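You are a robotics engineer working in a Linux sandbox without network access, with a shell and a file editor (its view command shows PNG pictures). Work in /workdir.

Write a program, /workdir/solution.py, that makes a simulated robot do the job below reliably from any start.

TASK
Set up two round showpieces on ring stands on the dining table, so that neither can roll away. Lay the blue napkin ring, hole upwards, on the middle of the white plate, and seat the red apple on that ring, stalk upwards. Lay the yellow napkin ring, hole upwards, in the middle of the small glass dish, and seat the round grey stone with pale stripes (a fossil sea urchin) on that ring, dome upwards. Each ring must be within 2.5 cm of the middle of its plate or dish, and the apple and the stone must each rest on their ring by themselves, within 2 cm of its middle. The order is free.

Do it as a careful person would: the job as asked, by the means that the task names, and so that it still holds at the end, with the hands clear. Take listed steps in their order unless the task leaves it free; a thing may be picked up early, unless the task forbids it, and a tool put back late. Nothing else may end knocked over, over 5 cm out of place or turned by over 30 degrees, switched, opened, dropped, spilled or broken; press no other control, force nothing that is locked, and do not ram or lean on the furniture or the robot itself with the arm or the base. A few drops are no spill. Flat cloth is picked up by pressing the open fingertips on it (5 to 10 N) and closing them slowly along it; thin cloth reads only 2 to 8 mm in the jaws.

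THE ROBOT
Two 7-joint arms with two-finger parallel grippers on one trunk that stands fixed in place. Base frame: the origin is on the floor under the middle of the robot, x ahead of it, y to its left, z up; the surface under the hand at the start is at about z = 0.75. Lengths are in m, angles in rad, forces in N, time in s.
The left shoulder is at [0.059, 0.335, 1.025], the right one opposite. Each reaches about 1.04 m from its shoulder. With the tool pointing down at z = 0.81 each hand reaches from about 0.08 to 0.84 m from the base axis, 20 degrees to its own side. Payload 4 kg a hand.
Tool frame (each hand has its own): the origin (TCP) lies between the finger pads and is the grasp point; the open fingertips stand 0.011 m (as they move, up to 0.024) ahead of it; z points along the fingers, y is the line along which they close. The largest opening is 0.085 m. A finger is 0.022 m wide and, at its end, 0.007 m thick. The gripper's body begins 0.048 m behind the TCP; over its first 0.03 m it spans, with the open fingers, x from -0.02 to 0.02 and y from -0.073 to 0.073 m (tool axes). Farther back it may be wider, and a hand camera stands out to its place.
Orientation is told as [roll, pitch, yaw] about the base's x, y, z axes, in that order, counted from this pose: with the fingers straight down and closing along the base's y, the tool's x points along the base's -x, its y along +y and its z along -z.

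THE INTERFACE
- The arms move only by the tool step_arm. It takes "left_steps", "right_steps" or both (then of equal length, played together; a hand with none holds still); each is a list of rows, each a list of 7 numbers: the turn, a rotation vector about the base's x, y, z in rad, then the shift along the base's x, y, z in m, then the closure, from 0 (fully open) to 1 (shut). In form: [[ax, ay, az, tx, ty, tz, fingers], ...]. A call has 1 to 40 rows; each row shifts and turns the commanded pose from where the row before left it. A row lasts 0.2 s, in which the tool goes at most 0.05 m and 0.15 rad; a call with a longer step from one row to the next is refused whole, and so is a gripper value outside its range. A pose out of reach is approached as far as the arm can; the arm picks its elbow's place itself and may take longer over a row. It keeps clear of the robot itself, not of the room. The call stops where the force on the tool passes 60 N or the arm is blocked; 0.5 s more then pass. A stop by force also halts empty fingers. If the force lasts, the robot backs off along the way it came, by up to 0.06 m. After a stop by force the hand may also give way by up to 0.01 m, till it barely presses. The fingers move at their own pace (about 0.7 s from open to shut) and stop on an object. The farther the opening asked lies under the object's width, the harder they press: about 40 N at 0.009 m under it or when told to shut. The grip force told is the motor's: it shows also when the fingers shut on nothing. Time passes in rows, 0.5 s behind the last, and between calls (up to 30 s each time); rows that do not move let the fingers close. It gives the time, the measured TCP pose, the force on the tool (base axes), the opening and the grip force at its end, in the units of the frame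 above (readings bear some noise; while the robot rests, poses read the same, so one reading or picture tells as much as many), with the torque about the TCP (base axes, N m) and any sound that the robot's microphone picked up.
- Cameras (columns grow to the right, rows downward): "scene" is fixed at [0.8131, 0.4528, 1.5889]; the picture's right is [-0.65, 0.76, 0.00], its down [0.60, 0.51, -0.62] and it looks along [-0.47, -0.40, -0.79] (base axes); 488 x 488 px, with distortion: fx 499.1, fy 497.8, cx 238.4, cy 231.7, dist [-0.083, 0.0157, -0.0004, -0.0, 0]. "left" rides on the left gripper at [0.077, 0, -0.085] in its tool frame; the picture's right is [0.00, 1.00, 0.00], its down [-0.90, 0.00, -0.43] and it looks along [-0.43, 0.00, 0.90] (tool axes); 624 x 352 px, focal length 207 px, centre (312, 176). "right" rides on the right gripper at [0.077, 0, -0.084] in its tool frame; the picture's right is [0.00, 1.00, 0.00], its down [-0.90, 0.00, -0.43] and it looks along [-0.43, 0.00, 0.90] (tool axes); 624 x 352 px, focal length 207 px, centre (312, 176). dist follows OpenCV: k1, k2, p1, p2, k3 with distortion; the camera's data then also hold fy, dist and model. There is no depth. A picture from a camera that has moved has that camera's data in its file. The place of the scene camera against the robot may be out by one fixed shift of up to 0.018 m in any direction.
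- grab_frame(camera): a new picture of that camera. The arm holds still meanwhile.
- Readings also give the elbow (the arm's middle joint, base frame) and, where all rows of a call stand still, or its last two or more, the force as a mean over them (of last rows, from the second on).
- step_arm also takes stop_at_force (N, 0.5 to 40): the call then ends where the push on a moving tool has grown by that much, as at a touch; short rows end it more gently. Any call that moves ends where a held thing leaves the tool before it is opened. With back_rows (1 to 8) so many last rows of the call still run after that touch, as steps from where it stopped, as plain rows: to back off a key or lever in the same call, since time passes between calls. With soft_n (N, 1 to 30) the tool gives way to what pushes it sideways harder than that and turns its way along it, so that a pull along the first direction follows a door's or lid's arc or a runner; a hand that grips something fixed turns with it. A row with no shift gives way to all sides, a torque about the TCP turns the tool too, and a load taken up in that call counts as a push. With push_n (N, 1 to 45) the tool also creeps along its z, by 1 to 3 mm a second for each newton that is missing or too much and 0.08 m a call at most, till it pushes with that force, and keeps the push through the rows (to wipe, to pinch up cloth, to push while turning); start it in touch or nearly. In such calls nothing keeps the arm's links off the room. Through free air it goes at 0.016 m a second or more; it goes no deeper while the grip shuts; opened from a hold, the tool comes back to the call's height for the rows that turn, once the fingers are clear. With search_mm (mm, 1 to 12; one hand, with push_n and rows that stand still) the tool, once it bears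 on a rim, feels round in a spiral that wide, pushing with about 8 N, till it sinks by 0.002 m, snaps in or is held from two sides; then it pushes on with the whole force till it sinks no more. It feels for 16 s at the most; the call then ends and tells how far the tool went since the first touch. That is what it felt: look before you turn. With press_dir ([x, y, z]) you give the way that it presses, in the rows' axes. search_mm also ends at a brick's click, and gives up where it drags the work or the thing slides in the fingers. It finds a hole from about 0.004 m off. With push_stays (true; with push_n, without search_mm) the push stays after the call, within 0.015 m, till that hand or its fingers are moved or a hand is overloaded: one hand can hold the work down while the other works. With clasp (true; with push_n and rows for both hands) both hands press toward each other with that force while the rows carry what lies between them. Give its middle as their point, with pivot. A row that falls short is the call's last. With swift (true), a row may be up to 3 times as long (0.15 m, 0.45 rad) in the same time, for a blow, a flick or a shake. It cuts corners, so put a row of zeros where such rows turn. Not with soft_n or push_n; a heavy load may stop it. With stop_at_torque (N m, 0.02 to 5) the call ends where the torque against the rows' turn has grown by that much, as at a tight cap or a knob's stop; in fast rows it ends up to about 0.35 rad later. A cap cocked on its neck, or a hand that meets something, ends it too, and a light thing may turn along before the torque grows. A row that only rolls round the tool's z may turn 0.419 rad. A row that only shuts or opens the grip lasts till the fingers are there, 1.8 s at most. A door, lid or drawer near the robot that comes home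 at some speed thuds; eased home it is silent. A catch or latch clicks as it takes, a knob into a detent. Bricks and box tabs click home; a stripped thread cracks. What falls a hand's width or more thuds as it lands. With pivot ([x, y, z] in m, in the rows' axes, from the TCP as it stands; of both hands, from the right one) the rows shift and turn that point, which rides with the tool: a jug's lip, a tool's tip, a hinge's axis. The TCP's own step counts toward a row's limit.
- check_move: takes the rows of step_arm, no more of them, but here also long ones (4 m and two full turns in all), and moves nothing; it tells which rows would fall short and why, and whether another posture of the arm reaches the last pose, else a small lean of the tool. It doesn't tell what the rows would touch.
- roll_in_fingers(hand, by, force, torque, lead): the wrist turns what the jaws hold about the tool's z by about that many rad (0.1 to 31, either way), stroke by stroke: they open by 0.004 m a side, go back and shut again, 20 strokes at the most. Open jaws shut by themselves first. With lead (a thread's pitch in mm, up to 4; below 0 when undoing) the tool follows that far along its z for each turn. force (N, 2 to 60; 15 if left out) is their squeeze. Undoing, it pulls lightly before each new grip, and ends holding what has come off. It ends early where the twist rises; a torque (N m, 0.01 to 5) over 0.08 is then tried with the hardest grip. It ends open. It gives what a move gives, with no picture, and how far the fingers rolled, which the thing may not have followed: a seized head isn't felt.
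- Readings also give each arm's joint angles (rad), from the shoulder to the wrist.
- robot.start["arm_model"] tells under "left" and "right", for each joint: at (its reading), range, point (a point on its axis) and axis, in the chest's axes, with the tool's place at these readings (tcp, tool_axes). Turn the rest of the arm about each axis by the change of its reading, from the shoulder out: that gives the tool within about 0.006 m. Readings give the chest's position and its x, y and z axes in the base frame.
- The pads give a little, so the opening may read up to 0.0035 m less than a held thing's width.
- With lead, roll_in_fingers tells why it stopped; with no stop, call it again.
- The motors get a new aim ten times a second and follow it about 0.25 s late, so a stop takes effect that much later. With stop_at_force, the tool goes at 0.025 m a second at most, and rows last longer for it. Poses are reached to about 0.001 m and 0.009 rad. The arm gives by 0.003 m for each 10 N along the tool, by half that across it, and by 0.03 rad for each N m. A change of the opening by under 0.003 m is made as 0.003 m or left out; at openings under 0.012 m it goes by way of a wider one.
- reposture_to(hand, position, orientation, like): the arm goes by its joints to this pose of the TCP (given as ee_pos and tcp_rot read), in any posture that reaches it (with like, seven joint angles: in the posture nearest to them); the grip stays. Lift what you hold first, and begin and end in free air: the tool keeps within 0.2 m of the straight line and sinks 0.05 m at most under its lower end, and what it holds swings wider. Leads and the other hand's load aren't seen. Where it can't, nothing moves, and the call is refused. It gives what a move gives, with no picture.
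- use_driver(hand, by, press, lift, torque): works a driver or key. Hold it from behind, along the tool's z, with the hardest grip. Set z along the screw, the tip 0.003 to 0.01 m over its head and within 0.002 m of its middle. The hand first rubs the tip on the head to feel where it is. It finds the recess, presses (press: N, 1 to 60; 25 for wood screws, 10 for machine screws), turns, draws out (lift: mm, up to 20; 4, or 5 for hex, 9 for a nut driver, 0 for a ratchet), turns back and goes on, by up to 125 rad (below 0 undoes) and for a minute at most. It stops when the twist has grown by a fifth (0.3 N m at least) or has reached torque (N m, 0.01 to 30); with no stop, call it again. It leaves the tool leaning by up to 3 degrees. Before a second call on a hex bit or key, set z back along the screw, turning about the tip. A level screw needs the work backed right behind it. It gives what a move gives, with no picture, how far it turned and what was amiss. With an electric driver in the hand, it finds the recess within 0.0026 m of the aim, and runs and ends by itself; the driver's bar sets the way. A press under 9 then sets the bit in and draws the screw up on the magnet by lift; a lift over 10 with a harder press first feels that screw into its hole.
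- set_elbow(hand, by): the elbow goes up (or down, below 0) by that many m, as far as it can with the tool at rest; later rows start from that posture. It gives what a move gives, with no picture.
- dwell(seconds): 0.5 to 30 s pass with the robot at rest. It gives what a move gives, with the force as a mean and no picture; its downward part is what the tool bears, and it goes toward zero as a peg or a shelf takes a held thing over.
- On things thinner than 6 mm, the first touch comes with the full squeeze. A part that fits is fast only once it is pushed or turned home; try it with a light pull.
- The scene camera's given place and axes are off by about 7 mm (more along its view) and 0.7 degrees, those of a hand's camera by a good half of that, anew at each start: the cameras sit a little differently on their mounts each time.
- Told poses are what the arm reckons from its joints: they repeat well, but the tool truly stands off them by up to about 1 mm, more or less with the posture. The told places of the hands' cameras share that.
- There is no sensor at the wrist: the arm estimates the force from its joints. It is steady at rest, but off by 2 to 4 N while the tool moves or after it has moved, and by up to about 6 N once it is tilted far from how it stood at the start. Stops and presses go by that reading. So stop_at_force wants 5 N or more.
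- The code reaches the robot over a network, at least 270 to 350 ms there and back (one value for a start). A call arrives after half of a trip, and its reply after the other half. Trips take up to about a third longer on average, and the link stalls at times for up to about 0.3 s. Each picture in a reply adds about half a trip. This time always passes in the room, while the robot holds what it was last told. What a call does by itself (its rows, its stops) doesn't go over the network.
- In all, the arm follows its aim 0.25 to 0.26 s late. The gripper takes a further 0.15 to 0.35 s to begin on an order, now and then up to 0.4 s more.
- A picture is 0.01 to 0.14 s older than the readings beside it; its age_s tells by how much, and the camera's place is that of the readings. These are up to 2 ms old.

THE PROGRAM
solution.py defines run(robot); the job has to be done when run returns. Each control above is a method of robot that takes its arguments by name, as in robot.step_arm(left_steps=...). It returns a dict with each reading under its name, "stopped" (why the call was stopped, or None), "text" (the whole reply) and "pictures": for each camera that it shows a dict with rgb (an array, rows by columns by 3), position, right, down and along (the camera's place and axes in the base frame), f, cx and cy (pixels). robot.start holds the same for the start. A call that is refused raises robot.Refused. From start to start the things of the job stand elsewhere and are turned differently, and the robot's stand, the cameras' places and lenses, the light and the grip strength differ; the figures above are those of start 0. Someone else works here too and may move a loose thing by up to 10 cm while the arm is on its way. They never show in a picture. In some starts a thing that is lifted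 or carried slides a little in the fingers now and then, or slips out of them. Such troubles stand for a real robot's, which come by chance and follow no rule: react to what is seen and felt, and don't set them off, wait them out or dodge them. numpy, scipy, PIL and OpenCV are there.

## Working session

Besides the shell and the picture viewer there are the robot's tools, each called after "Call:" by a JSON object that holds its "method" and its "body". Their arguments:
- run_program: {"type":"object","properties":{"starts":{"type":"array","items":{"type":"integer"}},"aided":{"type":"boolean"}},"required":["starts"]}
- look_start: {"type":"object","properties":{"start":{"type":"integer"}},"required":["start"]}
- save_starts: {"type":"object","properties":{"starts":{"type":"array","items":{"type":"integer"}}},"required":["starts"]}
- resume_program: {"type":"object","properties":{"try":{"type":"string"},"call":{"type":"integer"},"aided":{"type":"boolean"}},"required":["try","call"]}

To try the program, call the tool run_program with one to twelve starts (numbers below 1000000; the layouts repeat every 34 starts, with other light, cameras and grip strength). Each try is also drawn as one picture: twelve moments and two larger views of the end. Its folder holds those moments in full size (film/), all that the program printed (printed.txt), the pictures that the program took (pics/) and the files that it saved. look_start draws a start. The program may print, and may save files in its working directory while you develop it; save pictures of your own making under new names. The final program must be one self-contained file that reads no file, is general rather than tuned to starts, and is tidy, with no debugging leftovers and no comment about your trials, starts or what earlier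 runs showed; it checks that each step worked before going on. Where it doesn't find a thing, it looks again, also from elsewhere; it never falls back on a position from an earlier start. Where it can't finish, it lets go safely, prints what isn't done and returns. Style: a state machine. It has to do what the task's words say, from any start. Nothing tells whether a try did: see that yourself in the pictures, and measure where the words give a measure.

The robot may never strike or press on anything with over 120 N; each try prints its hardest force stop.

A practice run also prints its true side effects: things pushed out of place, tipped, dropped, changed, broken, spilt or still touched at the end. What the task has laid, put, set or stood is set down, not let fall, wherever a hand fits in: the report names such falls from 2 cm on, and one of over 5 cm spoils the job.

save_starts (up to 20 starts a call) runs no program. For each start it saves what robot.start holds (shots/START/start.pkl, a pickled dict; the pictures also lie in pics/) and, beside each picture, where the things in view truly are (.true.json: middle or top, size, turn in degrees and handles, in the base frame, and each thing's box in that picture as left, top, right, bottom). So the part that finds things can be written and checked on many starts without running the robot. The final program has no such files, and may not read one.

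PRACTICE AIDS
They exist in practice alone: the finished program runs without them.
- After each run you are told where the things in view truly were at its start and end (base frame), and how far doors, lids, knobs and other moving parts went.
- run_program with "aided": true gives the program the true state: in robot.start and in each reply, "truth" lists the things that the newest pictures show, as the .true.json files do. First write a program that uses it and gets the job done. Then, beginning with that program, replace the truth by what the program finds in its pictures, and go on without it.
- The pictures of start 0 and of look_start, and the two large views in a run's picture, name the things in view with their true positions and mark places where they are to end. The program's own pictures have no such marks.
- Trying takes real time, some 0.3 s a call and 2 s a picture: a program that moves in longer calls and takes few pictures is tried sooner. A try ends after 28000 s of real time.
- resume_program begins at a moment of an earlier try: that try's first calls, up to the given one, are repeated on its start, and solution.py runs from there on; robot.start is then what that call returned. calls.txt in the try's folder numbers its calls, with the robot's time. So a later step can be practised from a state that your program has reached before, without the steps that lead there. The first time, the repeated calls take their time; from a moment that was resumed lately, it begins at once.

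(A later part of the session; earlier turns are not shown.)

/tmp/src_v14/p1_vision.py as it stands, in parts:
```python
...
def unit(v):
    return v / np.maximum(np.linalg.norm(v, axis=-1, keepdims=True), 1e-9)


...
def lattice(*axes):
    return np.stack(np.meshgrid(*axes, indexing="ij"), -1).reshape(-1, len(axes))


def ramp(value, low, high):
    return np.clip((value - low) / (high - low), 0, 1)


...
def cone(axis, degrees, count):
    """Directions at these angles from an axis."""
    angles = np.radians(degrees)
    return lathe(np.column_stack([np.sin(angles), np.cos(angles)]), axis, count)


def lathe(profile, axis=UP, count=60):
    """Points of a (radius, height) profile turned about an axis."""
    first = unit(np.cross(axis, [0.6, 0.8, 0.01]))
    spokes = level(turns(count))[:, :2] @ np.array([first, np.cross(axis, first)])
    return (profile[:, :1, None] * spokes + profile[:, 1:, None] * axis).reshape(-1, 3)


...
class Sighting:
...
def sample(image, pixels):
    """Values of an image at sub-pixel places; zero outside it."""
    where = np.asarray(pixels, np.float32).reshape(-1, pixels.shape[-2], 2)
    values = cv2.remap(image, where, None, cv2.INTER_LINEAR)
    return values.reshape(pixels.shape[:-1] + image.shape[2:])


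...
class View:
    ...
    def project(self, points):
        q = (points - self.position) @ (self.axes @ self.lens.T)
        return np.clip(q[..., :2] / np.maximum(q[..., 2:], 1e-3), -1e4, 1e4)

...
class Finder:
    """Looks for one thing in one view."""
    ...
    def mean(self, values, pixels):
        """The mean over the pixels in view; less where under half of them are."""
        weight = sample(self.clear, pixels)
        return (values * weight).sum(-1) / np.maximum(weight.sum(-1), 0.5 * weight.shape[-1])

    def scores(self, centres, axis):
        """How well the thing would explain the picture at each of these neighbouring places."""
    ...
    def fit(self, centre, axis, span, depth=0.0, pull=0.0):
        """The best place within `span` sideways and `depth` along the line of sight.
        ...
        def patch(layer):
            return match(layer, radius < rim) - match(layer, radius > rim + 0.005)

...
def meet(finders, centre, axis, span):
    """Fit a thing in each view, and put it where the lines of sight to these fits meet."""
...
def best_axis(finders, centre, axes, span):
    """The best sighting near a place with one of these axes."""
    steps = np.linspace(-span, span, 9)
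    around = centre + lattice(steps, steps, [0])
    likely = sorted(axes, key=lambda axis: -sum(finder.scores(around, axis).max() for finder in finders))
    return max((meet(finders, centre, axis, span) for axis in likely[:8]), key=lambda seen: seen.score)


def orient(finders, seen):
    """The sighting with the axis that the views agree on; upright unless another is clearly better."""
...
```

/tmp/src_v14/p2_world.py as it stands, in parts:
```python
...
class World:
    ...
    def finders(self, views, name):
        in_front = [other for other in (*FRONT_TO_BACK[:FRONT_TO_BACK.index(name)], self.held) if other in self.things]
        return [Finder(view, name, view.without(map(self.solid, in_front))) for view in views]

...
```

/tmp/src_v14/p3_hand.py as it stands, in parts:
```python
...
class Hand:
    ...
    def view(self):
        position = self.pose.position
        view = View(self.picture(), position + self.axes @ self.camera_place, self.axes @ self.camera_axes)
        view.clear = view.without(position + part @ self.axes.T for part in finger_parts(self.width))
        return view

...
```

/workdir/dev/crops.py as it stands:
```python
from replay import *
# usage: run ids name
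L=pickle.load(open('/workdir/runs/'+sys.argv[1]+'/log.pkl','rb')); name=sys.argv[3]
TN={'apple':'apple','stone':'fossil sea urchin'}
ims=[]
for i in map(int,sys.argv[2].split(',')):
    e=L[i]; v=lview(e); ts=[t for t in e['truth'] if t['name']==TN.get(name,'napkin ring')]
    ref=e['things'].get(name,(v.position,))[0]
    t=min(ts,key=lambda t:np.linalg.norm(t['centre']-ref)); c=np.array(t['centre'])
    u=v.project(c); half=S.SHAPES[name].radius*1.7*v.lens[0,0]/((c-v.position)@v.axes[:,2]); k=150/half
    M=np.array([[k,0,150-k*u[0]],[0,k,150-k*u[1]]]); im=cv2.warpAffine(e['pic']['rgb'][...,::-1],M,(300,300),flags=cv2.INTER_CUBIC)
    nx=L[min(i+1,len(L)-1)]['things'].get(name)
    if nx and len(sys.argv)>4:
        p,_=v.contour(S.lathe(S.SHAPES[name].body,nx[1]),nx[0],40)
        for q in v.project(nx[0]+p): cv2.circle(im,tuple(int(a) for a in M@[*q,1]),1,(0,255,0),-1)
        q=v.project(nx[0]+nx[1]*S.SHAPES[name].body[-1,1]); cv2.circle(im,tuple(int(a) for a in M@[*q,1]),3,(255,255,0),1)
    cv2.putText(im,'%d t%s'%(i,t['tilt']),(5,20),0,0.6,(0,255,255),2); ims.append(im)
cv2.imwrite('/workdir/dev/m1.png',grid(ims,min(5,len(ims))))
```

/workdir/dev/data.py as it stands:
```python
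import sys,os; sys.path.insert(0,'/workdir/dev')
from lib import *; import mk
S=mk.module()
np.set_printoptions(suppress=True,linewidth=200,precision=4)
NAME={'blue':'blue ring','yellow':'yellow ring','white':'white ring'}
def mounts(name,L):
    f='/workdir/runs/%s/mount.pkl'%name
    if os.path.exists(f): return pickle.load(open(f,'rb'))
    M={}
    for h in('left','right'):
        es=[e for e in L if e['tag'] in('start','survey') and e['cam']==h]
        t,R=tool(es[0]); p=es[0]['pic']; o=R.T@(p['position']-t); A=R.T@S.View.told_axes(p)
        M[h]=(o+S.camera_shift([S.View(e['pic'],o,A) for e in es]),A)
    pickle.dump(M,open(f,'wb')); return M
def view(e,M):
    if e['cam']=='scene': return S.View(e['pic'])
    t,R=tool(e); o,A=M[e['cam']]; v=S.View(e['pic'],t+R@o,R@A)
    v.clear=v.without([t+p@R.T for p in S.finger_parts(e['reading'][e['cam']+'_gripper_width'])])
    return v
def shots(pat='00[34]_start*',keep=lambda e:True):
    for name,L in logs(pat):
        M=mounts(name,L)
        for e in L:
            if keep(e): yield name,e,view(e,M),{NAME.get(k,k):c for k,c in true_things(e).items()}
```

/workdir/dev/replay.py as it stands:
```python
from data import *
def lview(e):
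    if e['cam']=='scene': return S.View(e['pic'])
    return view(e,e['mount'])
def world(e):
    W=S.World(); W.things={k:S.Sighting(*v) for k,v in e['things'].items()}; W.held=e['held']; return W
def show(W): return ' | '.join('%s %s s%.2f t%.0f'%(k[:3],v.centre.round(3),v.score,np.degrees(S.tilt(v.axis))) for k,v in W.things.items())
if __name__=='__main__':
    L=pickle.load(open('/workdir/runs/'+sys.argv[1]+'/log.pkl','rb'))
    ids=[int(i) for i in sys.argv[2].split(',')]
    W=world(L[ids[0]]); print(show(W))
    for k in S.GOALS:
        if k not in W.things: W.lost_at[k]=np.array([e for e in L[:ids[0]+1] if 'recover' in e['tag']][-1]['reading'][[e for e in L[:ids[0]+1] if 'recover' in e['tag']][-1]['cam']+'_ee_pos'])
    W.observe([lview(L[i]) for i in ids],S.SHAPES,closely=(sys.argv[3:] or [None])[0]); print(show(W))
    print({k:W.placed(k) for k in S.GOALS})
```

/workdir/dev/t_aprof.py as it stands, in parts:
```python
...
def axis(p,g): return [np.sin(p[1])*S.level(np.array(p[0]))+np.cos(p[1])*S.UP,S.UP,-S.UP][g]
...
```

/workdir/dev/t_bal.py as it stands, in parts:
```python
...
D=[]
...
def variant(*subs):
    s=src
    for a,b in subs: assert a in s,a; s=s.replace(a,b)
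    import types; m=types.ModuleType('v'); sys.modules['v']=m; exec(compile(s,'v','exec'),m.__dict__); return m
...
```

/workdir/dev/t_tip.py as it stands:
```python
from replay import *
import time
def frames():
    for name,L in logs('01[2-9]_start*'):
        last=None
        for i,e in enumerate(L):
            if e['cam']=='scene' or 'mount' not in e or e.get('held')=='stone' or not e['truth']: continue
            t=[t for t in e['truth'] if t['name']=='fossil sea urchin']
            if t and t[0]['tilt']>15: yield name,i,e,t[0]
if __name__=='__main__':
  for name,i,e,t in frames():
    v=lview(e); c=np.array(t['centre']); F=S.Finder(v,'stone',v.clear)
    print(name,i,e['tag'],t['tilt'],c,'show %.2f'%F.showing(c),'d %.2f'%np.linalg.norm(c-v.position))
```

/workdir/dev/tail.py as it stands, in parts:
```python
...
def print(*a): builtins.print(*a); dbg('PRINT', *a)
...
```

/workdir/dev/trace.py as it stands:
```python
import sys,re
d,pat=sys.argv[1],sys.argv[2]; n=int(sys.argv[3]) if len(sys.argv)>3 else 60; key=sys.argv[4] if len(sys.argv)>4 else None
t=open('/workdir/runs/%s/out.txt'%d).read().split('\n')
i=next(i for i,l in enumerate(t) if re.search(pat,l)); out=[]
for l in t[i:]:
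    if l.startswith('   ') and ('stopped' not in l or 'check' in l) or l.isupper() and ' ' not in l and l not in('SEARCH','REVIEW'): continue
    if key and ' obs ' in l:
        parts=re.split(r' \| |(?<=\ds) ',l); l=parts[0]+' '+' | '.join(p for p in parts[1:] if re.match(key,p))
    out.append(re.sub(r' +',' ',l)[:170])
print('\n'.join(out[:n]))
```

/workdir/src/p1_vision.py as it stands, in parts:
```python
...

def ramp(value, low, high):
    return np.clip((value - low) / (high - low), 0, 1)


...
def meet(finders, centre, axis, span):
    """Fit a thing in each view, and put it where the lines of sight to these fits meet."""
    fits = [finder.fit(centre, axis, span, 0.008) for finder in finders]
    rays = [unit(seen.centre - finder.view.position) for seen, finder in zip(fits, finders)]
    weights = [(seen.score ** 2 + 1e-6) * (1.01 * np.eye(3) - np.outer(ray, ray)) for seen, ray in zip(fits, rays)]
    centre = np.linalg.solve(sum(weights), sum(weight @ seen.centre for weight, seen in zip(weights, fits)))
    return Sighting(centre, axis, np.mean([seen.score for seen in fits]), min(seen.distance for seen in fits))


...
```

```bash
cd /workdir; python3 dev/trace.py 014_start13 '#63 inspected' 110 'stone|yellow|dish'
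```

```text
PRINT #63 inspected n4 5.8s stone:[0.69 0.099 0.779] s0.58 t41 e[0 0 3]/44 [-0.03 0.65 0.76]
 plan yellow ring -> [0.78 0.02 0.75] right pick [73. 25.] place [26. 25.]
 #64 obs 0.1s stone:[0.69 0.1 0.779] s0.55 t41 e[0 1 3]/44 | yellow:[0.694 0.144 0.771] s0.82 t0 e[0 1 4]/0
 #65 obs 0.0s yellow:[0.694 0.143 0.77 ] s0.84 t0 e[0 0 3]/0
 #66 obs 0.0s yellow:[0.694 0.143 0.77 ] s0.83 t0 e[0 0 3]/0
 #67 in hand [-0.8 -0.5 15.5] yellow:[0.694 0.143 0.77 ] s0.80 t0 e[0 0 3]/0
 #68 in hand [ 2.7 -0.3 18.7] yellow:[0.784 0.021 0.817] s0.77 t0 e[0 0 2]/1
 #68 obs 5.3s stone:GONE
 309.3 r n20 [0.7712 0.016 0.7804] err [ 0.3 0.8 11.5] F [-0.1, -1.6, 1.1] w 0.0428 28.3 stopped in row 13 (right hand): the force on the tool changed by as much as was a
 #69 in hand [ 2.7 -0.3 18.7] yellow:[0.78 0.021 0.765] s0.86 t0 e[0 1 2]/0
 #69 obs 5.3s stone:[0.692 0.095 0.78 ] s0.56 t54 e[ 2 -4 4]/44
 #70 obs 0.5s yellow:[0.779 0.02 0.763] s0.88 t0 e[-1 0 0]/0
PRINT #74 inspected n4 5.3s stone:[0.691 0.098 0.779] s0.58 t41 e[ 1 -1 3]/44 [-0.03 0.65 0.76]
 plan stone -> [ 0.74 -0.06 0.75] left pick [27. 0.] place [-30. 20.]
 #75 obs 0.2s stone:[0.691 0.099 0.779] s0.48 t41 e[1 0 3]/44 | yellow:[0.781 0.021 0.763] s0.67 t0 e[1 1 0]/0
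 #76 obs 0.0s stone:[0.692 0.1 0.779] s0.51 t41 e[2 1 3]/44
 #77 obs 0.0s stone:[0.694 0.1 0.779] s0.40 t41 e[4 1 3]/44
PRINT GRASP: the stone does not show between the fingers
 #79 obs 5.6s dish:[0.682 0.137 0.766] s0.86 t0 e[2 0 0]/0 | stone:[0.777 0.023 0.791] s0.53 t139 e[ 84 -86 15]/45 | yellow:[0.781 0.022 0.763] s0.66 t0 e[1 2 0]/0
PRINT #83 inspected n4 6.4s stone:GONE None
SEARCH
 #86 obs 12.6s stone:[0.695 0.107 0.78 ] s0.57 t54 e[ 2 -2 4]/45
PRINT #90 inspected n4 4.7s stone:[0.694 0.108 0.778] s0.56 t43 e[ 1 -1 2]/45 [-0.34 0.59 0.73]
 plan stone -> [ 0.74 -0.06 0.75] right pick [-1. 25.] place [22. 10.]
 #91 obs 0.1s dish:[0.681 0.137 0.766] s0.85 t0 e[1 0 0]/0 | stone:[0.695 0.11 0.778] s0.44 t43 e[2 1 2]/45 | yellow:[0.782 0.019 0.763] s0.84 t0 e[ 2 -1 0]/0
 #92 obs 0.0s stone:[0.693 0.11 0.778] s0.45 t43 e[0 1 2]/45
 #93 obs 4.4s stone:[0.693 0.109 0.778] s0.35 t43 e[0 0 2]/45
 #94 in hand [-0.6 -5.1 12.6] stone:[0.694 0.111 0.778] s0.32 t43 e[ 5 2 -8]/51
PRINT CARRY: the stone does not show between the fingers
 #96 in hand [-0.6 -6.1 12.6] stone:[0.694 0.108 0.815] s0.35 t44 e[ 5 2 -9]/51
 #96 obs 0.0s dish:[0.684 0.148 0.766] s0.76 t0 e[ 1 -1 0]/0 | yellow:[0.78 0.02 0.763] s0.75 t0 e[0 0 0]/0
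PRINT SET_DOWN: nothing bears the stone
 472.3 r n13 [0.6885 0.1018 0.79 ] err [ 0.1 0.4 25. ] F [-0.6, -0.2, 1.1] w 0.0356 19.8 stopped in row 4 (right hand): the force on the tool changed by as much as was as
 #97 obs 0.8s stone:[0.681 0.102 0.791] s0.57 t115 e[ -5 -11 15]/49
PRINT #101 inspected n4 4.7s stone:[0.685 0.102 0.776] s0.50 t116 e[ -1 -11 0]/49 [ 0.79 -0.43 -0.44]
 plan stone -> [ 0.74 -0.06 0.75] left pick [-32. -5.] place [-30. 55.]
 #102 obs 0.1s stone:[0.681 0.099 0.776] s0.50 t116 e[ -5 -14 0]/49
 #103 obs 0.0s stone:[0.681 0.1 0.776] s0.42 t116 e[ -5 -13 0]/49
 #104 obs 4.3s stone:[0.683 0.115 0.77 ] s0.60 t74 e[-2 2 -6]/47
PRINT #108 inspected n4 5.0s stone:[0.685 0.1 0.775] s0.50 t110 e[ 0 -13 -1]/47 [ 0.76 -0.56 -0.33]
 plan stone -> [ 0.74 -0.06 0.75] left pick [-33. 0.] place [-30. 55.]
 #109 obs 0.1s stone:[0.679 0.098 0.775] s0.54 t110 e[ -6 -15 -1]/47
 #110 obs 0.0s stone:[0.679 0.099 0.775] s0.44 t110 e[ -6 -14 -1]/47
 #111 obs 4.3s stone:[0.681 0.114 0.766] s0.56 t83 e[ -3 2 -10]/48
PRINT #115 inspected n4 4.6s stone:[0.684 0.112 0.779] s0.56 t45 e[0 0 3]/48 [-0.09 0.7 0.71]
 plan stone -> [0.58 0.22 0.75] left pick [-44. 30.] place [-12. -5.]
 #116 obs 0.0s stone:[0.684 0.111 0.779] s0.46 t45 e[ 0 -1 3]/48
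 #117 obs 0.0s stone:[0.684 0.112 0.779] s0.46 t45 e[0 0 3]/48
 #118 obs 4.0s stone:GONE
SEARCH
PRINT reposture left [0.991, 0.328, 1.108, 1.906, -0.485, 0.684, 0.344] [0.185, 0.213, 0.061, 1.874, 0.07, 0.625, -0.175] None
 #121 obs 12.1s stone:[0.702 0.163 0.776] s0.64 t135 e[0 0 7]/138
PRINT #125 inspected n4 4.6s stone:[0.703 0.162 0.771] s0.58 t138 e[ 1 -1 2]/138 [-0.59 -0.32 -0.74]
 plan stone -> [ 0.74 -0.18 0.75] right pick [38. 35.] place [-95. -30.]
 #126 obs 0.1s stone:[0.703 0.163 0.771] s0.68 t138 e[1 0 2]/138
 #127 obs 0.0s stone:[0.702 0.163 0.771] s0.68 t138 e[0 0 2]/138
 #128 obs 0.0s stone:[0.702 0.163 0.771] s0.71 t138 e[0 0 2]/138
 #129 in hand [-8.2 -1.1 19.6] stone:[0.702 0.163 0.769] s0.69 t138 e[0 0 0]/138
 655.2 r n3 [0.6984 0.1596 0.8302] err [-0.8 0.3 -1. ] F [-0.1, -0.4, -0.1] w 0.0284 0.0 stopped in row 3 (right hand): the held thing left the tool; the commanded pose i
PRINT CARRY: nothing is left between the fingers
 #130 obs 4.7s stone:[0.694 0.169 0.77 ] s0.54 t135 e[-4 5 3]/173
PRINT #134 inspected n4 5.3s stone:[0.696 0.164 0.773] s0.44 t154 e[-2 0 6]/173 [-0.44 -0.05 -0.9 ]
 plan stone -> [0.7805 0.02 0.763 ] left pick [-135. -35.] place [-24. 55.]
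 #135 obs 4.5s dish:[0.687 0.15 0.766] s0.86 t0 e[-2 -2 0]/0 | stone:[0.696 0.162 0.768] s0.53 t162 e[-2 -2 1]/173
PRINT #139 inspected n4 5.7s stone:[0.697 0.163 0.771] s0.44 t164 e[-1 -1 4]/173 [-0.25 -0.13 -0.96]
 plan stone -> [0.7805 0.02 0.763 ] left pick [-135. -35.] place [-24. 55.]
 #140 obs 5.1s dish:[0.686 0.15 0.766] s0.86 t0 e[-3 -2 0]/0 | stone:[0.692 0.162 0.771] s0.38 t164 e[-6 -2 4]/173
 #141 obs 4.9s stone:GONE
SEARCH
 #144 obs 17.5s stone:[0.699 0.168 0.768] s0.59 t170 e[1 4 1]/173
PRINT #148 inspected n4 7.6s stone:[0.698 0.162 0.77 ] s0.44 t165 e[ 0 -2 3]/173 [-0.14 -0.23 -0.96]
 plan stone -> [0.7805 0.02 0.763 ] left pick [-135. -35.] place [-24. 55.]
 #149 obs 6.5s dish:[0.687 0.15 0.766] s0.86 t0 e[-2 -2 0]/0 | stone:GONE
SEARCH
PRINT reposture left [0.75, 0.25, 0.775, 1.89, -0.281, 0.651, 0.154] [0.187, 0.215, 0.061, 1.874, 0.073, 0.623, -0.18] None
 #152 obs 20.3s stone:[0.7 0.168 0.768] s0.59 t166 e[2 4 1]/173
PRINT #156 inspected n4 7.8s stone:[0.699 0.162 0.771] s0.42 t166 e[ 1 -2 4]/173 [ 0.04 -0.24 -0.97]
 plan stone -> [0.7805 0.02 0.763 ] left pick [-123. -35.] place [-24. 55.]
 #157 obs 0.1s dish:[0.687 0.15 0.766] s0.85 t0 e[-2 -2 0]/0 | stone:[0.694 0.16 0.771] s0.44 t166 e[-4 -4 4]/173
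 #158 obs 6.8s stone:[0.699 0.163 0.771] s0.25 t166 e[ 1 -1 4]/173
REVIEW
 #161 obs 0.5s 
PRINT Done: the blue ring stands on the plate.
PRINT Done: the apple stands on the blue ring.
PRINT Not done: the yellow ring does not stand as it should on the dish.
PRINT Not done: the stone does not stand as it should on the yellow ring.
```

```bash
cd /workdir/dev; python3 crops.py 014_start13 75,76,77,78,91,92,93,94,95,96,116,117,118,135,140,141,149,157,158,139 stone 1
```

```text
(no output)
```

View /workdir/dev/m1.png

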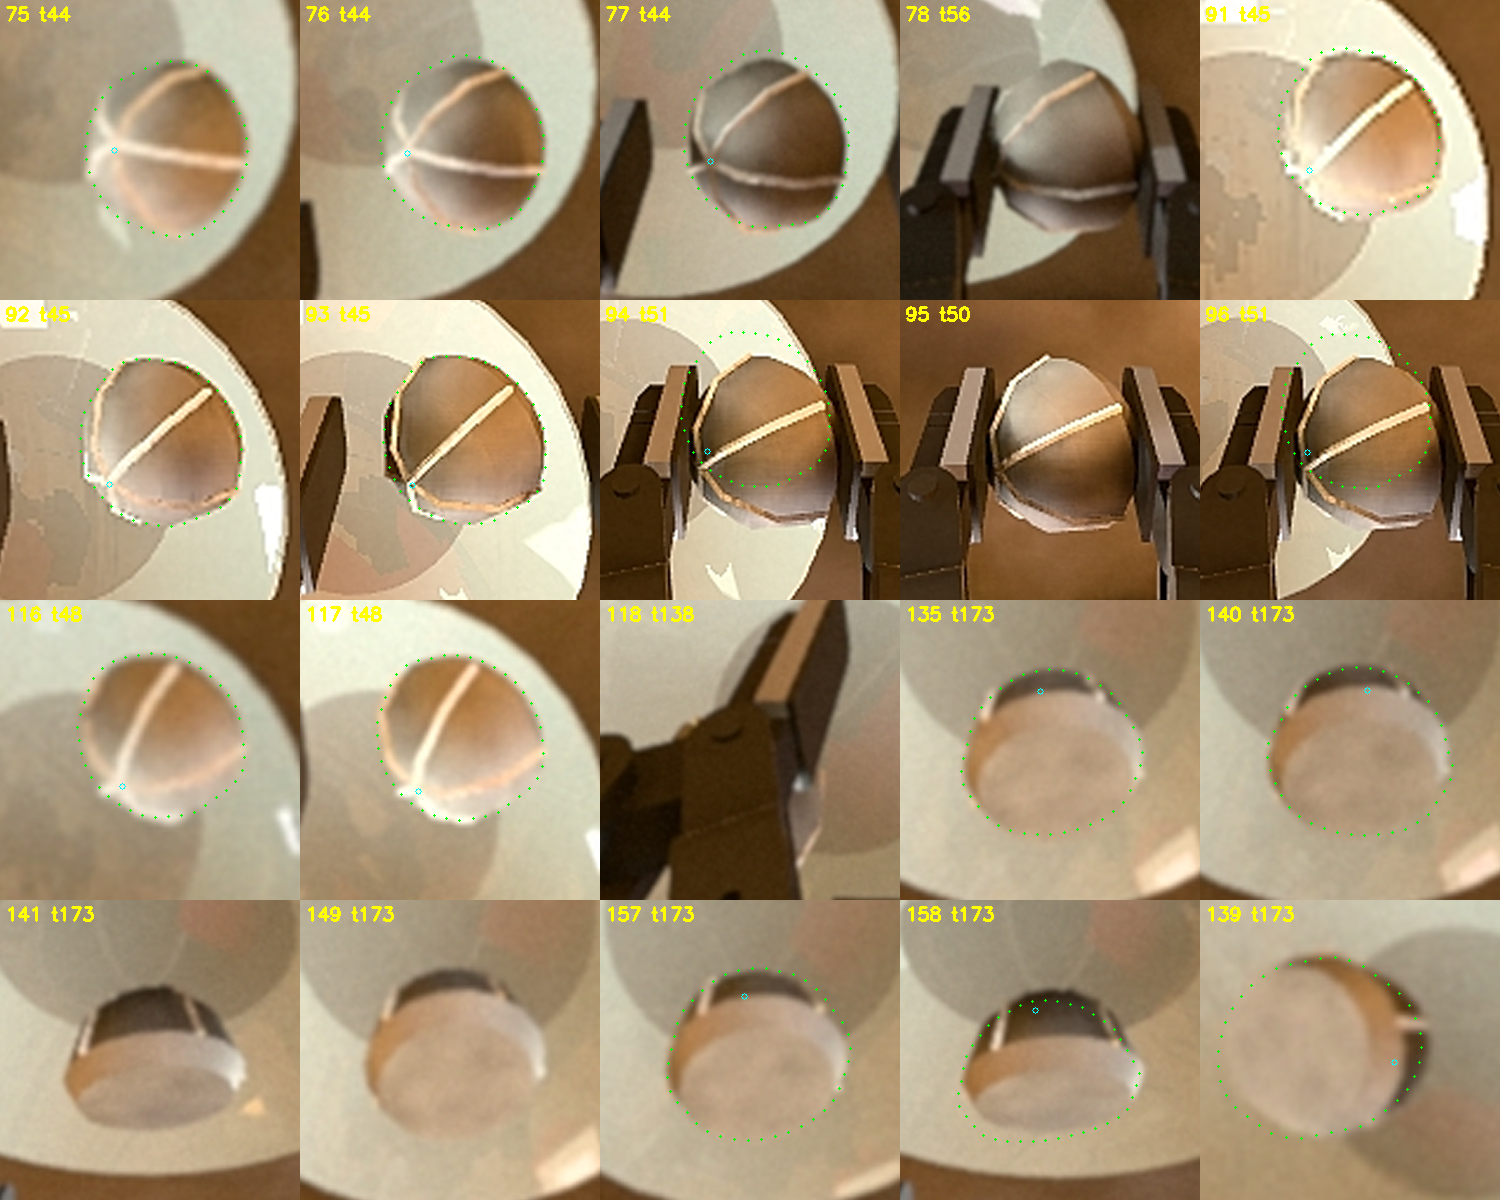

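```bash
cd /workdir/dev; cat replay.py; cat t_bal2.py t_insp.py
```

```text
from data import *
def lview(e):
    if e['cam']=='scene': return S.View(e['pic'])
    return view(e,e['mount'])
def world(e):
    W=S.World(); W.things={k:S.Sighting(*v) for k,v in e['things'].items()}; W.held=e['held']; return W
def show(W): return ' | '.join('%s %s s%.2f t%.0f'%(k[:3],v.centre.round(3),v.score,np.degrees(S.tilt(v.axis))) for k,v in W.things.items())
if __name__=='__main__':
    L=pickle.load(open('/workdir/runs/'+sys.argv[1]+'/log.pkl','rb'))
    ids=[int(i) for i in sys.argv[2].split(',')]
    W=world(L[ids[0]]); print(show(W))
    for k in S.GOALS:
        if k not in W.things: W.lost_at[k]=np.array([e for e in L[:ids[0]+1] if 'recover' in e['tag']][-1]['reading'][[e for e in L[:ids[0]+1] if 'recover' in e['tag']][-1]['cam']+'_ee_pos'])
    W.observe([lview(L[i]) for i in ids],S.SHAPES,closely=(sys.argv[3:] or [None])[0]); print(show(W))
    print({k:W.placed(k) for k in S.GOALS})
from t_bal import *
rng=np.random.default_rng(0)
def trial(M):
    out=[]; t0=time.time(); single=[]
    for views,c,a in D:
        F=[M.Finder(v,'stone',v.clear) for v in views]
        g=M.Sighting(c+np.random.default_rng(len(out)).normal(0,0.007,3),S.UP)
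        s=M.orient(F,M.orient(F,g)); out.append('%3.0f/%.2f/%2.0f'%(np.degrees(np.arccos(np.clip(s.axis@a,-1,1))),s.score,1000*np.linalg.norm(s.centre-c)))
        s=M.orient(F[:1],M.Sighting(c+[0.004,-0.004,0],S.UP)); single.append('%3.0f/%.2f   '%(np.degrees(np.arccos(np.clip(s.axis@a,-1,1))),s.score))
    return ' '.join(out)+' %.0fs\n'%(time.time()-t0)+' '.join(single)
for subs in ([],[('likely[:3]','likely[:8]')]):
    print(trial(variant(*subs)),[b for a,b in subs],flush=True)
from t_tip2 import *
def sets(pat='01[3-9]_start*',thing='stone'):
    TN={'apple':'apple','stone':'fossil sea urchin'}[thing]
    for name,L in logs(pat):
        i=0
        while i<len(L):
            if 'inspect' not in L[i]['tag']: i+=1; continue
            j=i
            while j<len(L) and 'inspect' in L[j]['tag']: j+=1
            e=L[i]; W=world(e)
            cand=[k for k in S.GOALS if k in W.things and not W.things[k].checked and (W.things[k].tipped or W.in_place(k))]
            t=[t for t in e['truth'] if t['name']==TN]
            if thing in cand and t: yield name,i,W,L[i:j],t[0]
            i=j
if __name__=='__main__':
  AX=np.vstack([S.cone(S.UP,[a],int(1+32*np.sin(np.radians(a)))) for a in np.arange(0,181,11.25)])
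  for name,i,W,es,t in sets():
    F=W.finders([lview(e) for e in es],'stone'); c=np.array(t['centre'])
    rs=sorted((S.meet(F,c,a,0.005) for a in AX if abs(np.degrees(S.tilt(a))-t['tilt'])<12),key=lambda s:-s.score)
    b=rs[0]; print(name,i,t['tilt'],b.axis,'%.2f'%b.score,[round(float(f.fit(b.centre,b.axis,0.004,0.008).score),2) for f in F],[round(float(f.stripes(f.fit(b.centre,b.axis,0.004,0.008).centre[None],b.axis)[0]),2) for f in F])
```

```bash
cd /workdir/dev; cat t_bal.py; head -20 t_tip2.py; cat data.py | head -40
```

```text
from t_insp import *
import re
def ax(t,a): t,a=np.radians([t,a]); return np.array([np.sin(t)*np.cos(a),np.sin(t)*np.sin(a),np.cos(t)])
SETS=[('013_start13',(58,59,60,61),[-0.0599,0.6178,0.7841]),('013_start13',(69,70,71,72),[-0.7988,0.4195,0.4313]),('013_start13',(74,75,76,77),[-0.7988,0.4195,0.4313]),
 ('013_start8',(88,89,90,91,92),[-0.1255,0.712,0.6908]),('013_start8',(105,106,107,108),[-0.1097,-0.9507,-0.2902]),
 ('012_start8',(82,83,86,90),ax(100,-177)),('012_start11',(76,77,80),ax(119,-145)),('012_start13',(96,97,98),ax(180,0))]
D=[]
for name,ids,a in SETS:
    L=pickle.load(open('/workdir/runs/%s/log.pkl'%name,'rb')); t=[t for t in L[ids[0]]['truth'] if 'fossil' in t['name']][0]
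    D.append(([lview(L[i]) for i in ids],np.array(t['centre']),S.unit(np.array(a))))
src=mk.source()
def variant(*subs):
    s=src
    for a,b in subs: assert a in s,a; s=s.replace(a,b)
    import types; m=types.ModuleType('v'); sys.modules['v']=m; exec(compile(s,'v','exec'),m.__dict__); return m
AX=np.vstack([S.cone(S.UP,[a],int(1+16*np.sin(np.radians(a)))) for a in np.arange(0,181,22.5)])
def margins(M):
    out=[]
    for views,c,a in D:
        F=[M.Finder(v,'stone',v.clear) for v in views]
        true=M.meet(F,c,a,0.005).score
        wrong=M.best_axis(F,c,[x for x in AX if x@a<0.7],0.012)
        wrong=M.best_axis(F,wrong.centre,[wrong.axis,*M.cone(wrong.axis,[10],8)],0.004)
        out.append('%.2f/%.2f'%(true,wrong.score))
    return ' '.join(out)
if __name__=='__main__':
  for subs in ([],[('rise / 0.15','rise / 0.08')],[('rise / 0.15','rise / 0.08'),('1.1 * facing','0.8 * facing')],[('rise / 0.15','rise / 0.08'),('1.1 * facing','0.9 * facing'),('0.1, 0.7)\n        if not facing','0.2, 0.9)\n        if not facing'),('rough, 12, 3','rough, 9, 2')],
             [('rise / 0.15','rise / 0.05'),('1.1 * facing','0.9 * facing'),('rough, 12, 3','rough, 9, 2')]):
    print(margins(variant(*subs)),[b for a,b in subs],flush=True)
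from t_tip import *
ims=[]
def draw(e,v,s,txt):
    c=s.centre; u=v.project(c); half=0.0212*1.7*v.lens[0,0]/((c-v.position)@v.axes[:,2]); k=100/half
    M=np.array([[k,0,100-k*u[0]],[0,k,100-k*u[1]]]); im=cv2.warpAffine(e['pic']['rgb'][...,::-1],M,(200,200),flags=cv2.INTER_CUBIC)
    for prof,col in((S.STONE,(0,255,0)),(S.STONE[:1],(255,0,255))):
        p,_=v.contour(S.lathe(prof,s.axis),c,30)
        for q in v.project(c+p): cv2.circle(im,tuple(int(a) for a in M@[*q,1]),1,col,-1)
    q=v.project(c+s.axis*0.014); cv2.circle(im,tuple(int(a) for a in M@[*q,1]),3,(255,255,0),1)
    cv2.putText(im,txt,(3,14),0,0.45,(0,255,255),1); return im
if __name__=='__main__':
  for name,i,e,t in frames():
    v=lview(e); c=np.array(t['centre']); F=S.Finder(v,'stone',v.clear)
    if F.showing(c)<0.9: continue
    t0=time.time()
    axes=np.vstack([S.cone(S.UP,[a],n) for a,n in((0,1),(22,7),(45,12),(67,15),(90,16),(112,15),(135,12),(157,7),(180,1))])
    rs=sorted((F.fit(c,a,0.006) for a in axes),key=lambda s:-s.score)
    b=rs[0]
    for sp in(10,5): b=max([b]+[F.fit(b.centre,a,0.003,0.005) for a in S.cone(b.axis,[sp],8)],key=lambda s:s.score)
    print(name,i,t['tilt'],'d %.2f'%b.distance,'est %.0f az %.0f s%.2f'%(np.degrees(S.tilt(b.axis)),np.degrees(np.arctan2(*b.axis[1::-1])),b.score),(1000*(b.centre-c)).round(),'|',' '.join('%.0f:%.2f'%(np.degrees(S.tilt(s.axis)),s.score) for s in rs[:6]),'%.1fs'%(time.time()-t0))
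import sys,os; sys.path.insert(0,'/workdir/dev')
from lib import *; import mk
S=mk.module()
np.set_printoptions(suppress=True,linewidth=200,precision=4)
NAME={'blue':'blue ring','yellow':'yellow ring','white':'white ring'}
def mounts(name,L):
    f='/workdir/runs/%s/mount.pkl'%name
    if os.path.exists(f): return pickle.load(open(f,'rb'))
    M={}
    for h in('left','right'):
        es=[e for e in L if e['tag'] in('start','survey') and e['cam']==h]
        t,R=tool(es[0]); p=es[0]['pic']; o=R.T@(p['position']-t); A=R.T@S.View.told_axes(p)
        M[h]=(o+S.camera_shift([S.View(e['pic'],o,A) for e in es]),A)
    pickle.dump(M,open(f,'wb')); return M
def view(e,M):
    if e['cam']=='scene': return S.View(e['pic'])
    t,R=tool(e); o,A=M[e['cam']]; v=S.View(e['pic'],t+R@o,R@A)
    v.clear=v.without([t+p@R.T for p in S.finger_parts(e['reading'][e['cam']+'_gripper_width'])])
    return v
def shots(pat='00[34]_start*',keep=lambda e:True):
    for name,L in logs(pat):
        M=mounts(name,L)
        for e in L:
            if keep(e): yield name,e,view(e,M),{NAME.get(k,k):c for k,c in true_things(e).items()}
```

```bash
cd /workdir/dev; python3 trace.py 014_start14 'FORCED DROP stone .0.638' 14 'stone'; cat > t_bal3.py <<'EOF'
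from t_bal import *
NEW=[('014_start13',range(60,64),[-0.03,0.69,0.72]),('014_start13',range(87,91),[-0.34,0.59,0.73]),('014_start13',range(98,102),[-0.09,0.73,0.67]),('014_start13',range(105,109),[-0.09,0.73,0.67]),
('014_start13',range(122,126),[-0.59,-0.32,-0.74]),('014_start13',range(131,135),[0,-0.1,-0.99]),('014_start13',range(145,149),[0,-0.1,-0.99]),('014_start14',range(74,79),[-0.14,-0.95,0.29]),('014_start16',range(72,76),[0.17,0.66,-0.73])]
G=[None]*len(D)
for name,ids,a in NEW:
    L=pickle.load(open('/workdir/runs/%s/log.pkl'%name,'rb')); e=L[ids[0]]; t=[t for t in e['truth'] if 'fossil' in t['name']][0]
    W=world(e); vs=[lview(L[i]) for i in ids]
    for v,f in zip(vs,W.finders(vs,'stone')): v.clear=f.clear
    D.append((vs,np.array(t['centre']),S.unit(np.array(a)))); G.append(e['things']['stone'][0])
def trial(M,sel=None):
    out=[]; t0=time.time()
    for k,((views,c,a),g) in enumerate(zip(D,G)):
        if sel and k not in sel: continue
        F=[M.Finder(v,'stone',v.clear) for v in views]
        if g is None or np.linalg.norm(g-c)>0.03: g=c+np.random.default_rng(k).normal(0,0.008,3)
        s=M.orient(F,M.orient(F,M.Sighting(g,S.UP))); out.append('%d:%.0f/%.2f/%.0f'%(k,np.degrees(np.arccos(np.clip(s.axis@a,-1,1))),s.score,1000*np.linalg.norm(s.centre-c)))
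    return ' '.join(out)+' %.0fs'%(time.time()-t0)
if __name__=='__main__':
    print([None if g is None else (1000*(g-d[1])).round() for g,d in zip(G,D)])
    print(' '.join('%.2f'%S.meet([S.Finder(v,'stone',v.clear) for v in vs],c,a,0.005).score for vs,c,a in D))
    for subs in ([],[('axes, 0.012)','axes, 0.018)'),('span, span, 9','span, span, 13')]):
        print(trial(variant(*subs)),[b for a,b in subs],flush=True)
EOF
python3 t_bal3.py
```

```text
PRINT FORCED DROP stone [0.638 0.115 0.821]
PRINT CARRY: nothing is left between the fingers
 #73 obs 5.3s stone:[0.629 0.107 0.743] s0.61 t124 e[ -9 3 -33]/73
PRINT #78 inspected n5 7.5s stone:GONE None
SEARCH
 #81 obs 17.1s stone:[0.64 0.107 0.776] s0.73 t70 e[2 3 0]/73
PRINT #86 inspected n5 5.3s stone:[0.639 0.106 0.777] s0.59 t78 e[1 2 1]/73 [-0.14 -0.97 0.2 ]
 plan stone -> [0.7 0.26 0.75] left pick [-94. -20.] place [-7. 55.]
 #87 obs 0.1s stone:[0.639 0.103 0.777] s0.65 t78 e[ 1 -1 1]/73
 #88 obs 0.0s stone:[0.639 0.102 0.777] s0.68 t78 e[ 1 -2 1]/73
 #89 obs 0.0s stone:[0.638 0.103 0.777] s0.70 t78 e[ 0 -1 1]/73
 #90 in hand [ 6.1 0.6 13.1] stone:[0.638 0.102 0.777] s0.65 t78 e[ 0 -1 1]/73
 #91 in hand [ 4.2 2.8 15.3] stone:[0.7 0.258 0.823] s0.38 t6 e[-1 0 0]/14
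 #91 obs 0.5s 
[None, None, None, None, None, None, None, None, array([ -5., -10.,  14.]), array([ 2., -2.,  4.]), array([ -5., -11.,  15.]), array([-2.,  2., -6.]), array([0., 0., 7.]), array([-4.,  5.,  3.]), array([1., 4., 1.]), array([ -9.,   3., -33.]), array([-9., 18.,  0.])]
0.58 0.51 0.45 0.68 0.75 0.60 0.58 0.64 0.58 0.56 0.55 0.56 0.58 0.41 0.43 0.57 0.68
0:1/0.58/2 1:4/0.51/3 2:2/0.45/3 3:2/0.67/2 4:3/0.75/1 5:3/0.61/1 6:7/0.59/2 7:5/0.64/5 8:3/0.58/3 9:0/0.56/2 10:133/0.50/11 11:135/0.50/13 12:0/0.58/2 13:26/0.44/6 14:11/0.44/4 15:5/0.58/3 16:2/0.68/2 118s []
0:115/0.50/8 1:4/0.51/3 2:58/0.42/19 3:2/0.67/3 4:3/0.75/1 5:3/0.61/1 6:7/0.59/2 7:5/0.64/5 8:3/0.58/3 9:0/0.56/2 10:129/0.50/9 11:135/0.50/13 12:0/0.58/3 13:26/0.44/6 14:11/0.44/4 15:5/0.57/3 16:2/0.68/2 148s ['axes, 0.018)', 'span, span, 13']
```

```bash
cd /workdir/dev; cat > t_bal4.py <<'EOF'
from t_bal3 import *
def stats(views,c,a):
    out=[]
    for v in views:
        if a@S.unit(c-v.position)<0.4: continue
        F=S.Finder(v,'stone',v.clear); cc=F.fit(c,a,0.004,0.006).centre
        disc=v.project(cc+S.lathe(S.STONE_BASE,a,24))
        out.append('%.1f/%.1f'%(np.sqrt(np.linalg.norm(S.sample(v.slopes,disc),axis=-1).mean()),np.linalg.norm(S.sample(v.tones,disc).std(0))))
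    return ' '.join(out)
for k,(views,c,a) in enumerate(D):
    F=[S.Finder(v,'stone',v.clear) for v in views]
    w=S.best_axis(F,c,[x for x in AX if x@a<0.5 and x[2]<0.1],0.014); w=S.best_axis(F,w.centre,[w.axis,*S.cone(w.axis,[10],8)],0.004)
    print(k,'true',stats(views,c,a),'| wrong %.2f'%w.score,stats(views,w.centre,w.axis))
EOF
python3 t_bal4.py
```

```text
0 true  | wrong 0.50 7.1/28.2 11.1/32.9
1 true  | wrong 0.41 4.7/20.9 7.0/19.6
2 true  | wrong 0.37 5.5/14.6 4.1/7.0
3 true  | wrong 0.49 10.3/18.1
4 true 1.4/3.9 | wrong 0.49 5.1/18.1 3.5/12.4 7.0/17.1
5 true 9.4/23.1 10.7/22.5 | wrong 0.45 7.6/31.3 10.7/16.9 8.2/30.8
6 true 10.3/27.4 14.5/24.9 | wrong 0.37 2.8/3.9
7 true 1.4/3.0 2.4/2.8 1.9/2.8 | wrong 0.45 3.9/7.0 6.7/18.2
8 true  | wrong 0.53 5.8/15.1 4.6/10.7
9 true  | wrong 0.47 5.2/15.7 5.6/16.0 4.9/14.5
10 true  | wrong 0.50 4.8/11.0
11 true  | wrong 0.49 5.1/12.0
12 true 2.4/7.7 1.8/8.2 3.9/5.6 | wrong 0.34 7.1/17.4
13 true 1.4/2.7 1.6/2.9 1.4/3.0 1.1/2.3 | wrong 0.34 3.3/9.2 4.4/14.2
14 true 1.3/2.5 1.2/2.9 1.3/2.7 1.1/2.4 | wrong 0.35 3.2/8.5 5.2/15.3
15 true  | wrong 0.46 5.6/10.9 11.9/24.7
16 true 1.4/2.6 1.6/2.4 1.1/2.3 | wrong 0.50 3.0/10.9 7.7/29.0 5.4/12.4 2.4/5.6
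```

```bash
cd /workdir/dev; cat > t_bal5.py <<'EOF'
from t_bal3 import *
A=('''        rough = np.sqrt(np.linalg.norm(sample(view.slopes, disc), axis=-1).mean(-1))
        plain = ramp(rough, 9, 2)''','''        rough = np.linalg.norm(sample(view.tones, disc).std(-2), axis=-1)
        plain = ramp(rough, 13, 3)''')
V=[[A,('0.9 * facing','1.1 * facing')],[A,('0.9 * facing','1.3 * facing'),('13, 3)','11, 3)')]][int(sys.argv[1])]
M=variant(*V)
print(' '.join('%.2f'%M.meet([M.Finder(v,'stone',v.clear) for v in vs],c,a,0.005).score for vs,c,a in D)); print(trial(M))
EOF
python3 t_bal5.py 0 > /tmp/a0 & python3 t_bal5.py 1 > /tmp/a1; wait; cat /tmp/a0 /tmp/a1
```

```text
0.58 0.51 0.45 0.68 0.76 0.60 0.58 0.68 0.58 0.56 0.55 0.56 0.55 0.44 0.46 0.57 0.71
0:1/0.58/2 1:4/0.51/3 2:2/0.45/3 3:2/0.67/2 4:1/0.76/1 5:3/0.61/1 6:7/0.59/2 7:5/0.68/5 8:3/0.58/3 9:0/0.56/2 10:133/0.49/11 11:133/0.50/12 12:0/0.55/3 13:17/0.46/4 14:11/0.47/4 15:5/0.58/3 16:2/0.71/1 124s
0.58 0.51 0.45 0.68 0.77 0.60 0.58 0.72 0.58 0.56 0.55 0.56 0.55 0.47 0.49 0.57 0.74
0:1/0.58/2 1:4/0.51/3 2:2/0.45/3 3:2/0.67/2 4:1/0.77/1 5:3/0.61/1 6:7/0.59/2 7:5/0.72/5 8:3/0.58/3 9:0/0.56/2 10:132/0.49/11 11:129/0.50/12 12:0/0.55/3 13:9/0.49/4 14:11/0.49/4 15:5/0.58/3 16:2/0.74/1 122s
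```

```bash
cd /workdir/dev; cat > t_bal6.py <<'EOF'
from t_bal3 import *
for k in (10,11):
    views,c,a=D[k]; F=[S.Finder(v,'stone',v.clear) for v in views]
    g=S.orient(F,S.Sighting(G[k],S.UP)); print('first',(1000*(g.centre-c)).round(),g.axis,g.score)
    steps=np.linspace(-.012,.012,9); around=g.centre+S.lattice(steps,steps,[0])
    sc=[np.mean([f.scores(around,x).max() for f in F]) for x in AX]; o=np.argsort(sc)[::-1]
    for r,i in enumerate(o[:40]):
        ang=np.degrees(np.arccos(AX[i]@a))
        if r<10 or ang<25:
            m=S.meet(F,g.centre,AX[i],0.012); print(r,'%.0f'%ang,'%.2f'%sc[i],'%.2f'%m.score,(1000*(m.centre-c)).round(),[round(float(f.fit(g.centre,AX[i],0.012,0.008).score),2) for f in F], 'joint %.2f'%np.mean([f.fit(m.centre,AX[i],0.002).score for f in F]))
EOF
python3 t_bal6.py
```

```text
first [  1. -11.  -0.] [ 0.8382 -0.3885 -0.3827] 0.49750945282438586
0 20 0.44 0.46 [ 1. -2.  1.] [0.48, 0.45, 0.44, 0.47] joint 0.45
1 128 0.43 0.50 [  1. -11.  -1.] [0.54, 0.48, 0.45, 0.52] joint 0.41
2 127 0.40 0.44 [ 4. -5. -3.] [0.46, 0.48, 0.26, 0.54] joint 0.42
3 111 0.40 0.44 [-2. -4. -3.] [0.41, 0.46, 0.33, 0.58] joint 0.43
4 145 0.40 0.45 [ 3. -8. -0.] [0.53, 0.45, 0.46, 0.36] joint 0.38
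5 10 0.40 0.44 [ 1. -0.  1.] [0.37, 0.49, 0.4, 0.48] joint 0.44
6 111 0.39 0.43 [ 5. -7. -4.] [0.37, 0.42, 0.45, 0.49] joint 0.38
7 12 0.39 0.45 [2. 1. 1.] [0.42, 0.42, 0.45, 0.51] joint 0.45
8 114 0.38 0.44 [ -0. -13.   7.] [0.45, 0.37, 0.5, 0.43] joint 0.38
9 115 0.38 0.40 [-1. -4. -4.] [0.24, 0.47, 0.46, 0.44] joint 0.38
first [  1. -10.  -0.] [ 0.8262 -0.4568 -0.3297] 0.4960194767897256
0 128 0.43 0.49 [  2. -10.  -1.] [0.5, 0.47, 0.44, 0.54] joint 0.41
1 145 0.42 0.46 [ -2. -11.   4.] [0.54, 0.48, 0.46, 0.38] joint 0.39
2 20 0.41 0.46 [ 0. -5. -2.] [0.5, 0.47, 0.41, 0.48] joint 0.46
3 10 0.41 0.46 [-0. -1.  2.] [0.38, 0.53, 0.45, 0.49] joint 0.46
4 111 0.41 0.42 [ 5. -7. -3.] [0.31, 0.46, 0.45, 0.47] joint 0.35
5 111 0.40 0.43 [-2. -5. -3.] [0.34, 0.47, 0.34, 0.57] joint 0.43
6 128 0.39 0.41 [-1. -8. -6.] [0.4, 0.34, 0.42, 0.5] joint 0.37
7 127 0.39 0.43 [ 4. -6. -3.] [0.43, 0.48, 0.25, 0.55] joint 0.42
8 127 0.39 0.43 [ -6. -12.   7.] [0.47, 0.42, 0.39, 0.44] joint 0.36
9 136 0.38 0.43 [ 4. -7.  3.] [0.41, 0.55, 0.35, 0.39] joint 0.34
10 12 0.38 0.44 [ 2. -0.  2.] [0.42, 0.47, 0.42, 0.43] joint 0.43
```

```bash
cd /workdir/dev; cat > t_bal5.py <<'EOF'
from t_bal3 import *
A=('''        rough = np.sqrt(np.linalg.norm(sample(view.slopes, disc), axis=-1).mean(-1))
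        plain = ramp(rough, 9, 2)''','''        rough = np.linalg.norm(sample(view.tones, disc).std(-2), axis=-1)
        plain = ramp(rough, 11, 3)''')
B=('''    return Sighting(centre, axis, np.mean([seen.score for seen in fits]), min(seen.distance for seen in fits))''',
'''    score = np.mean([finder.scores(centre + patch(0.002, 5), axis).max() for finder in finders])
    return Sighting(centre, axis, score, min(seen.distance for seen in fits))''')
C=('def ramp(','''def patch(span, count):
    steps = np.linspace(-span, span, count)
    return lattice(steps, steps, [0])


def ramp(''')
V=[[A,B,C,('0.9 * facing','1.3 * facing')],[A,B,C,('0.9 * facing','1.3 * facing'),('axes, 0.012)','axes, 0.018)'),('span, span, 9','span, span, 13')]][int(sys.argv[1])]
M=variant(*V)
print(' '.join('%.2f'%M.meet([M.Finder(v,'stone',v.clear) for v in vs],c,a,0.005).score for vs,c,a in D)); print(trial(M))
EOF
python3 t_bal5.py 0 > /tmp/a0 & python3 t_bal5.py 1 > /tmp/a1; wait; cat /tmp/a0 /tmp/a1
```

```text
0.54 0.49 0.43 0.64 0.76 0.59 0.57 0.70 0.55 0.55 0.54 0.54 0.54 0.45 0.47 0.53 0.72
0:1/0.53/2 1:4/0.49/3 2:21/0.44/4 3:3/0.65/2 4:1/0.76/1 5:4/0.59/2 6:7/0.58/2 7:7/0.71/5 8:1/0.55/2 9:0/0.55/2 10:7/0.51/2 11:3/0.55/2 12:0/0.54/3 13:10/0.48/4 14:10/0.48/4 15:9/0.54/3 16:2/0.72/2 123s
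0.54 0.49 0.43 0.64 0.76 0.59 0.57 0.70 0.55 0.55 0.54 0.54 0.54 0.45 0.47 0.53 0.72
0:1/0.53/2 1:4/0.50/3 2:23/0.44/4 3:3/0.65/2 4:1/0.76/1 5:0/0.59/2 6:7/0.58/2 7:7/0.71/5 8:3/0.56/3 9:0/0.55/2 10:7/0.51/2 11:3/0.55/2 12:0/0.54/3 13:11/0.48/4 14:10/0.48/4 15:4/0.54/3 16:2/0.72/2 151s
```

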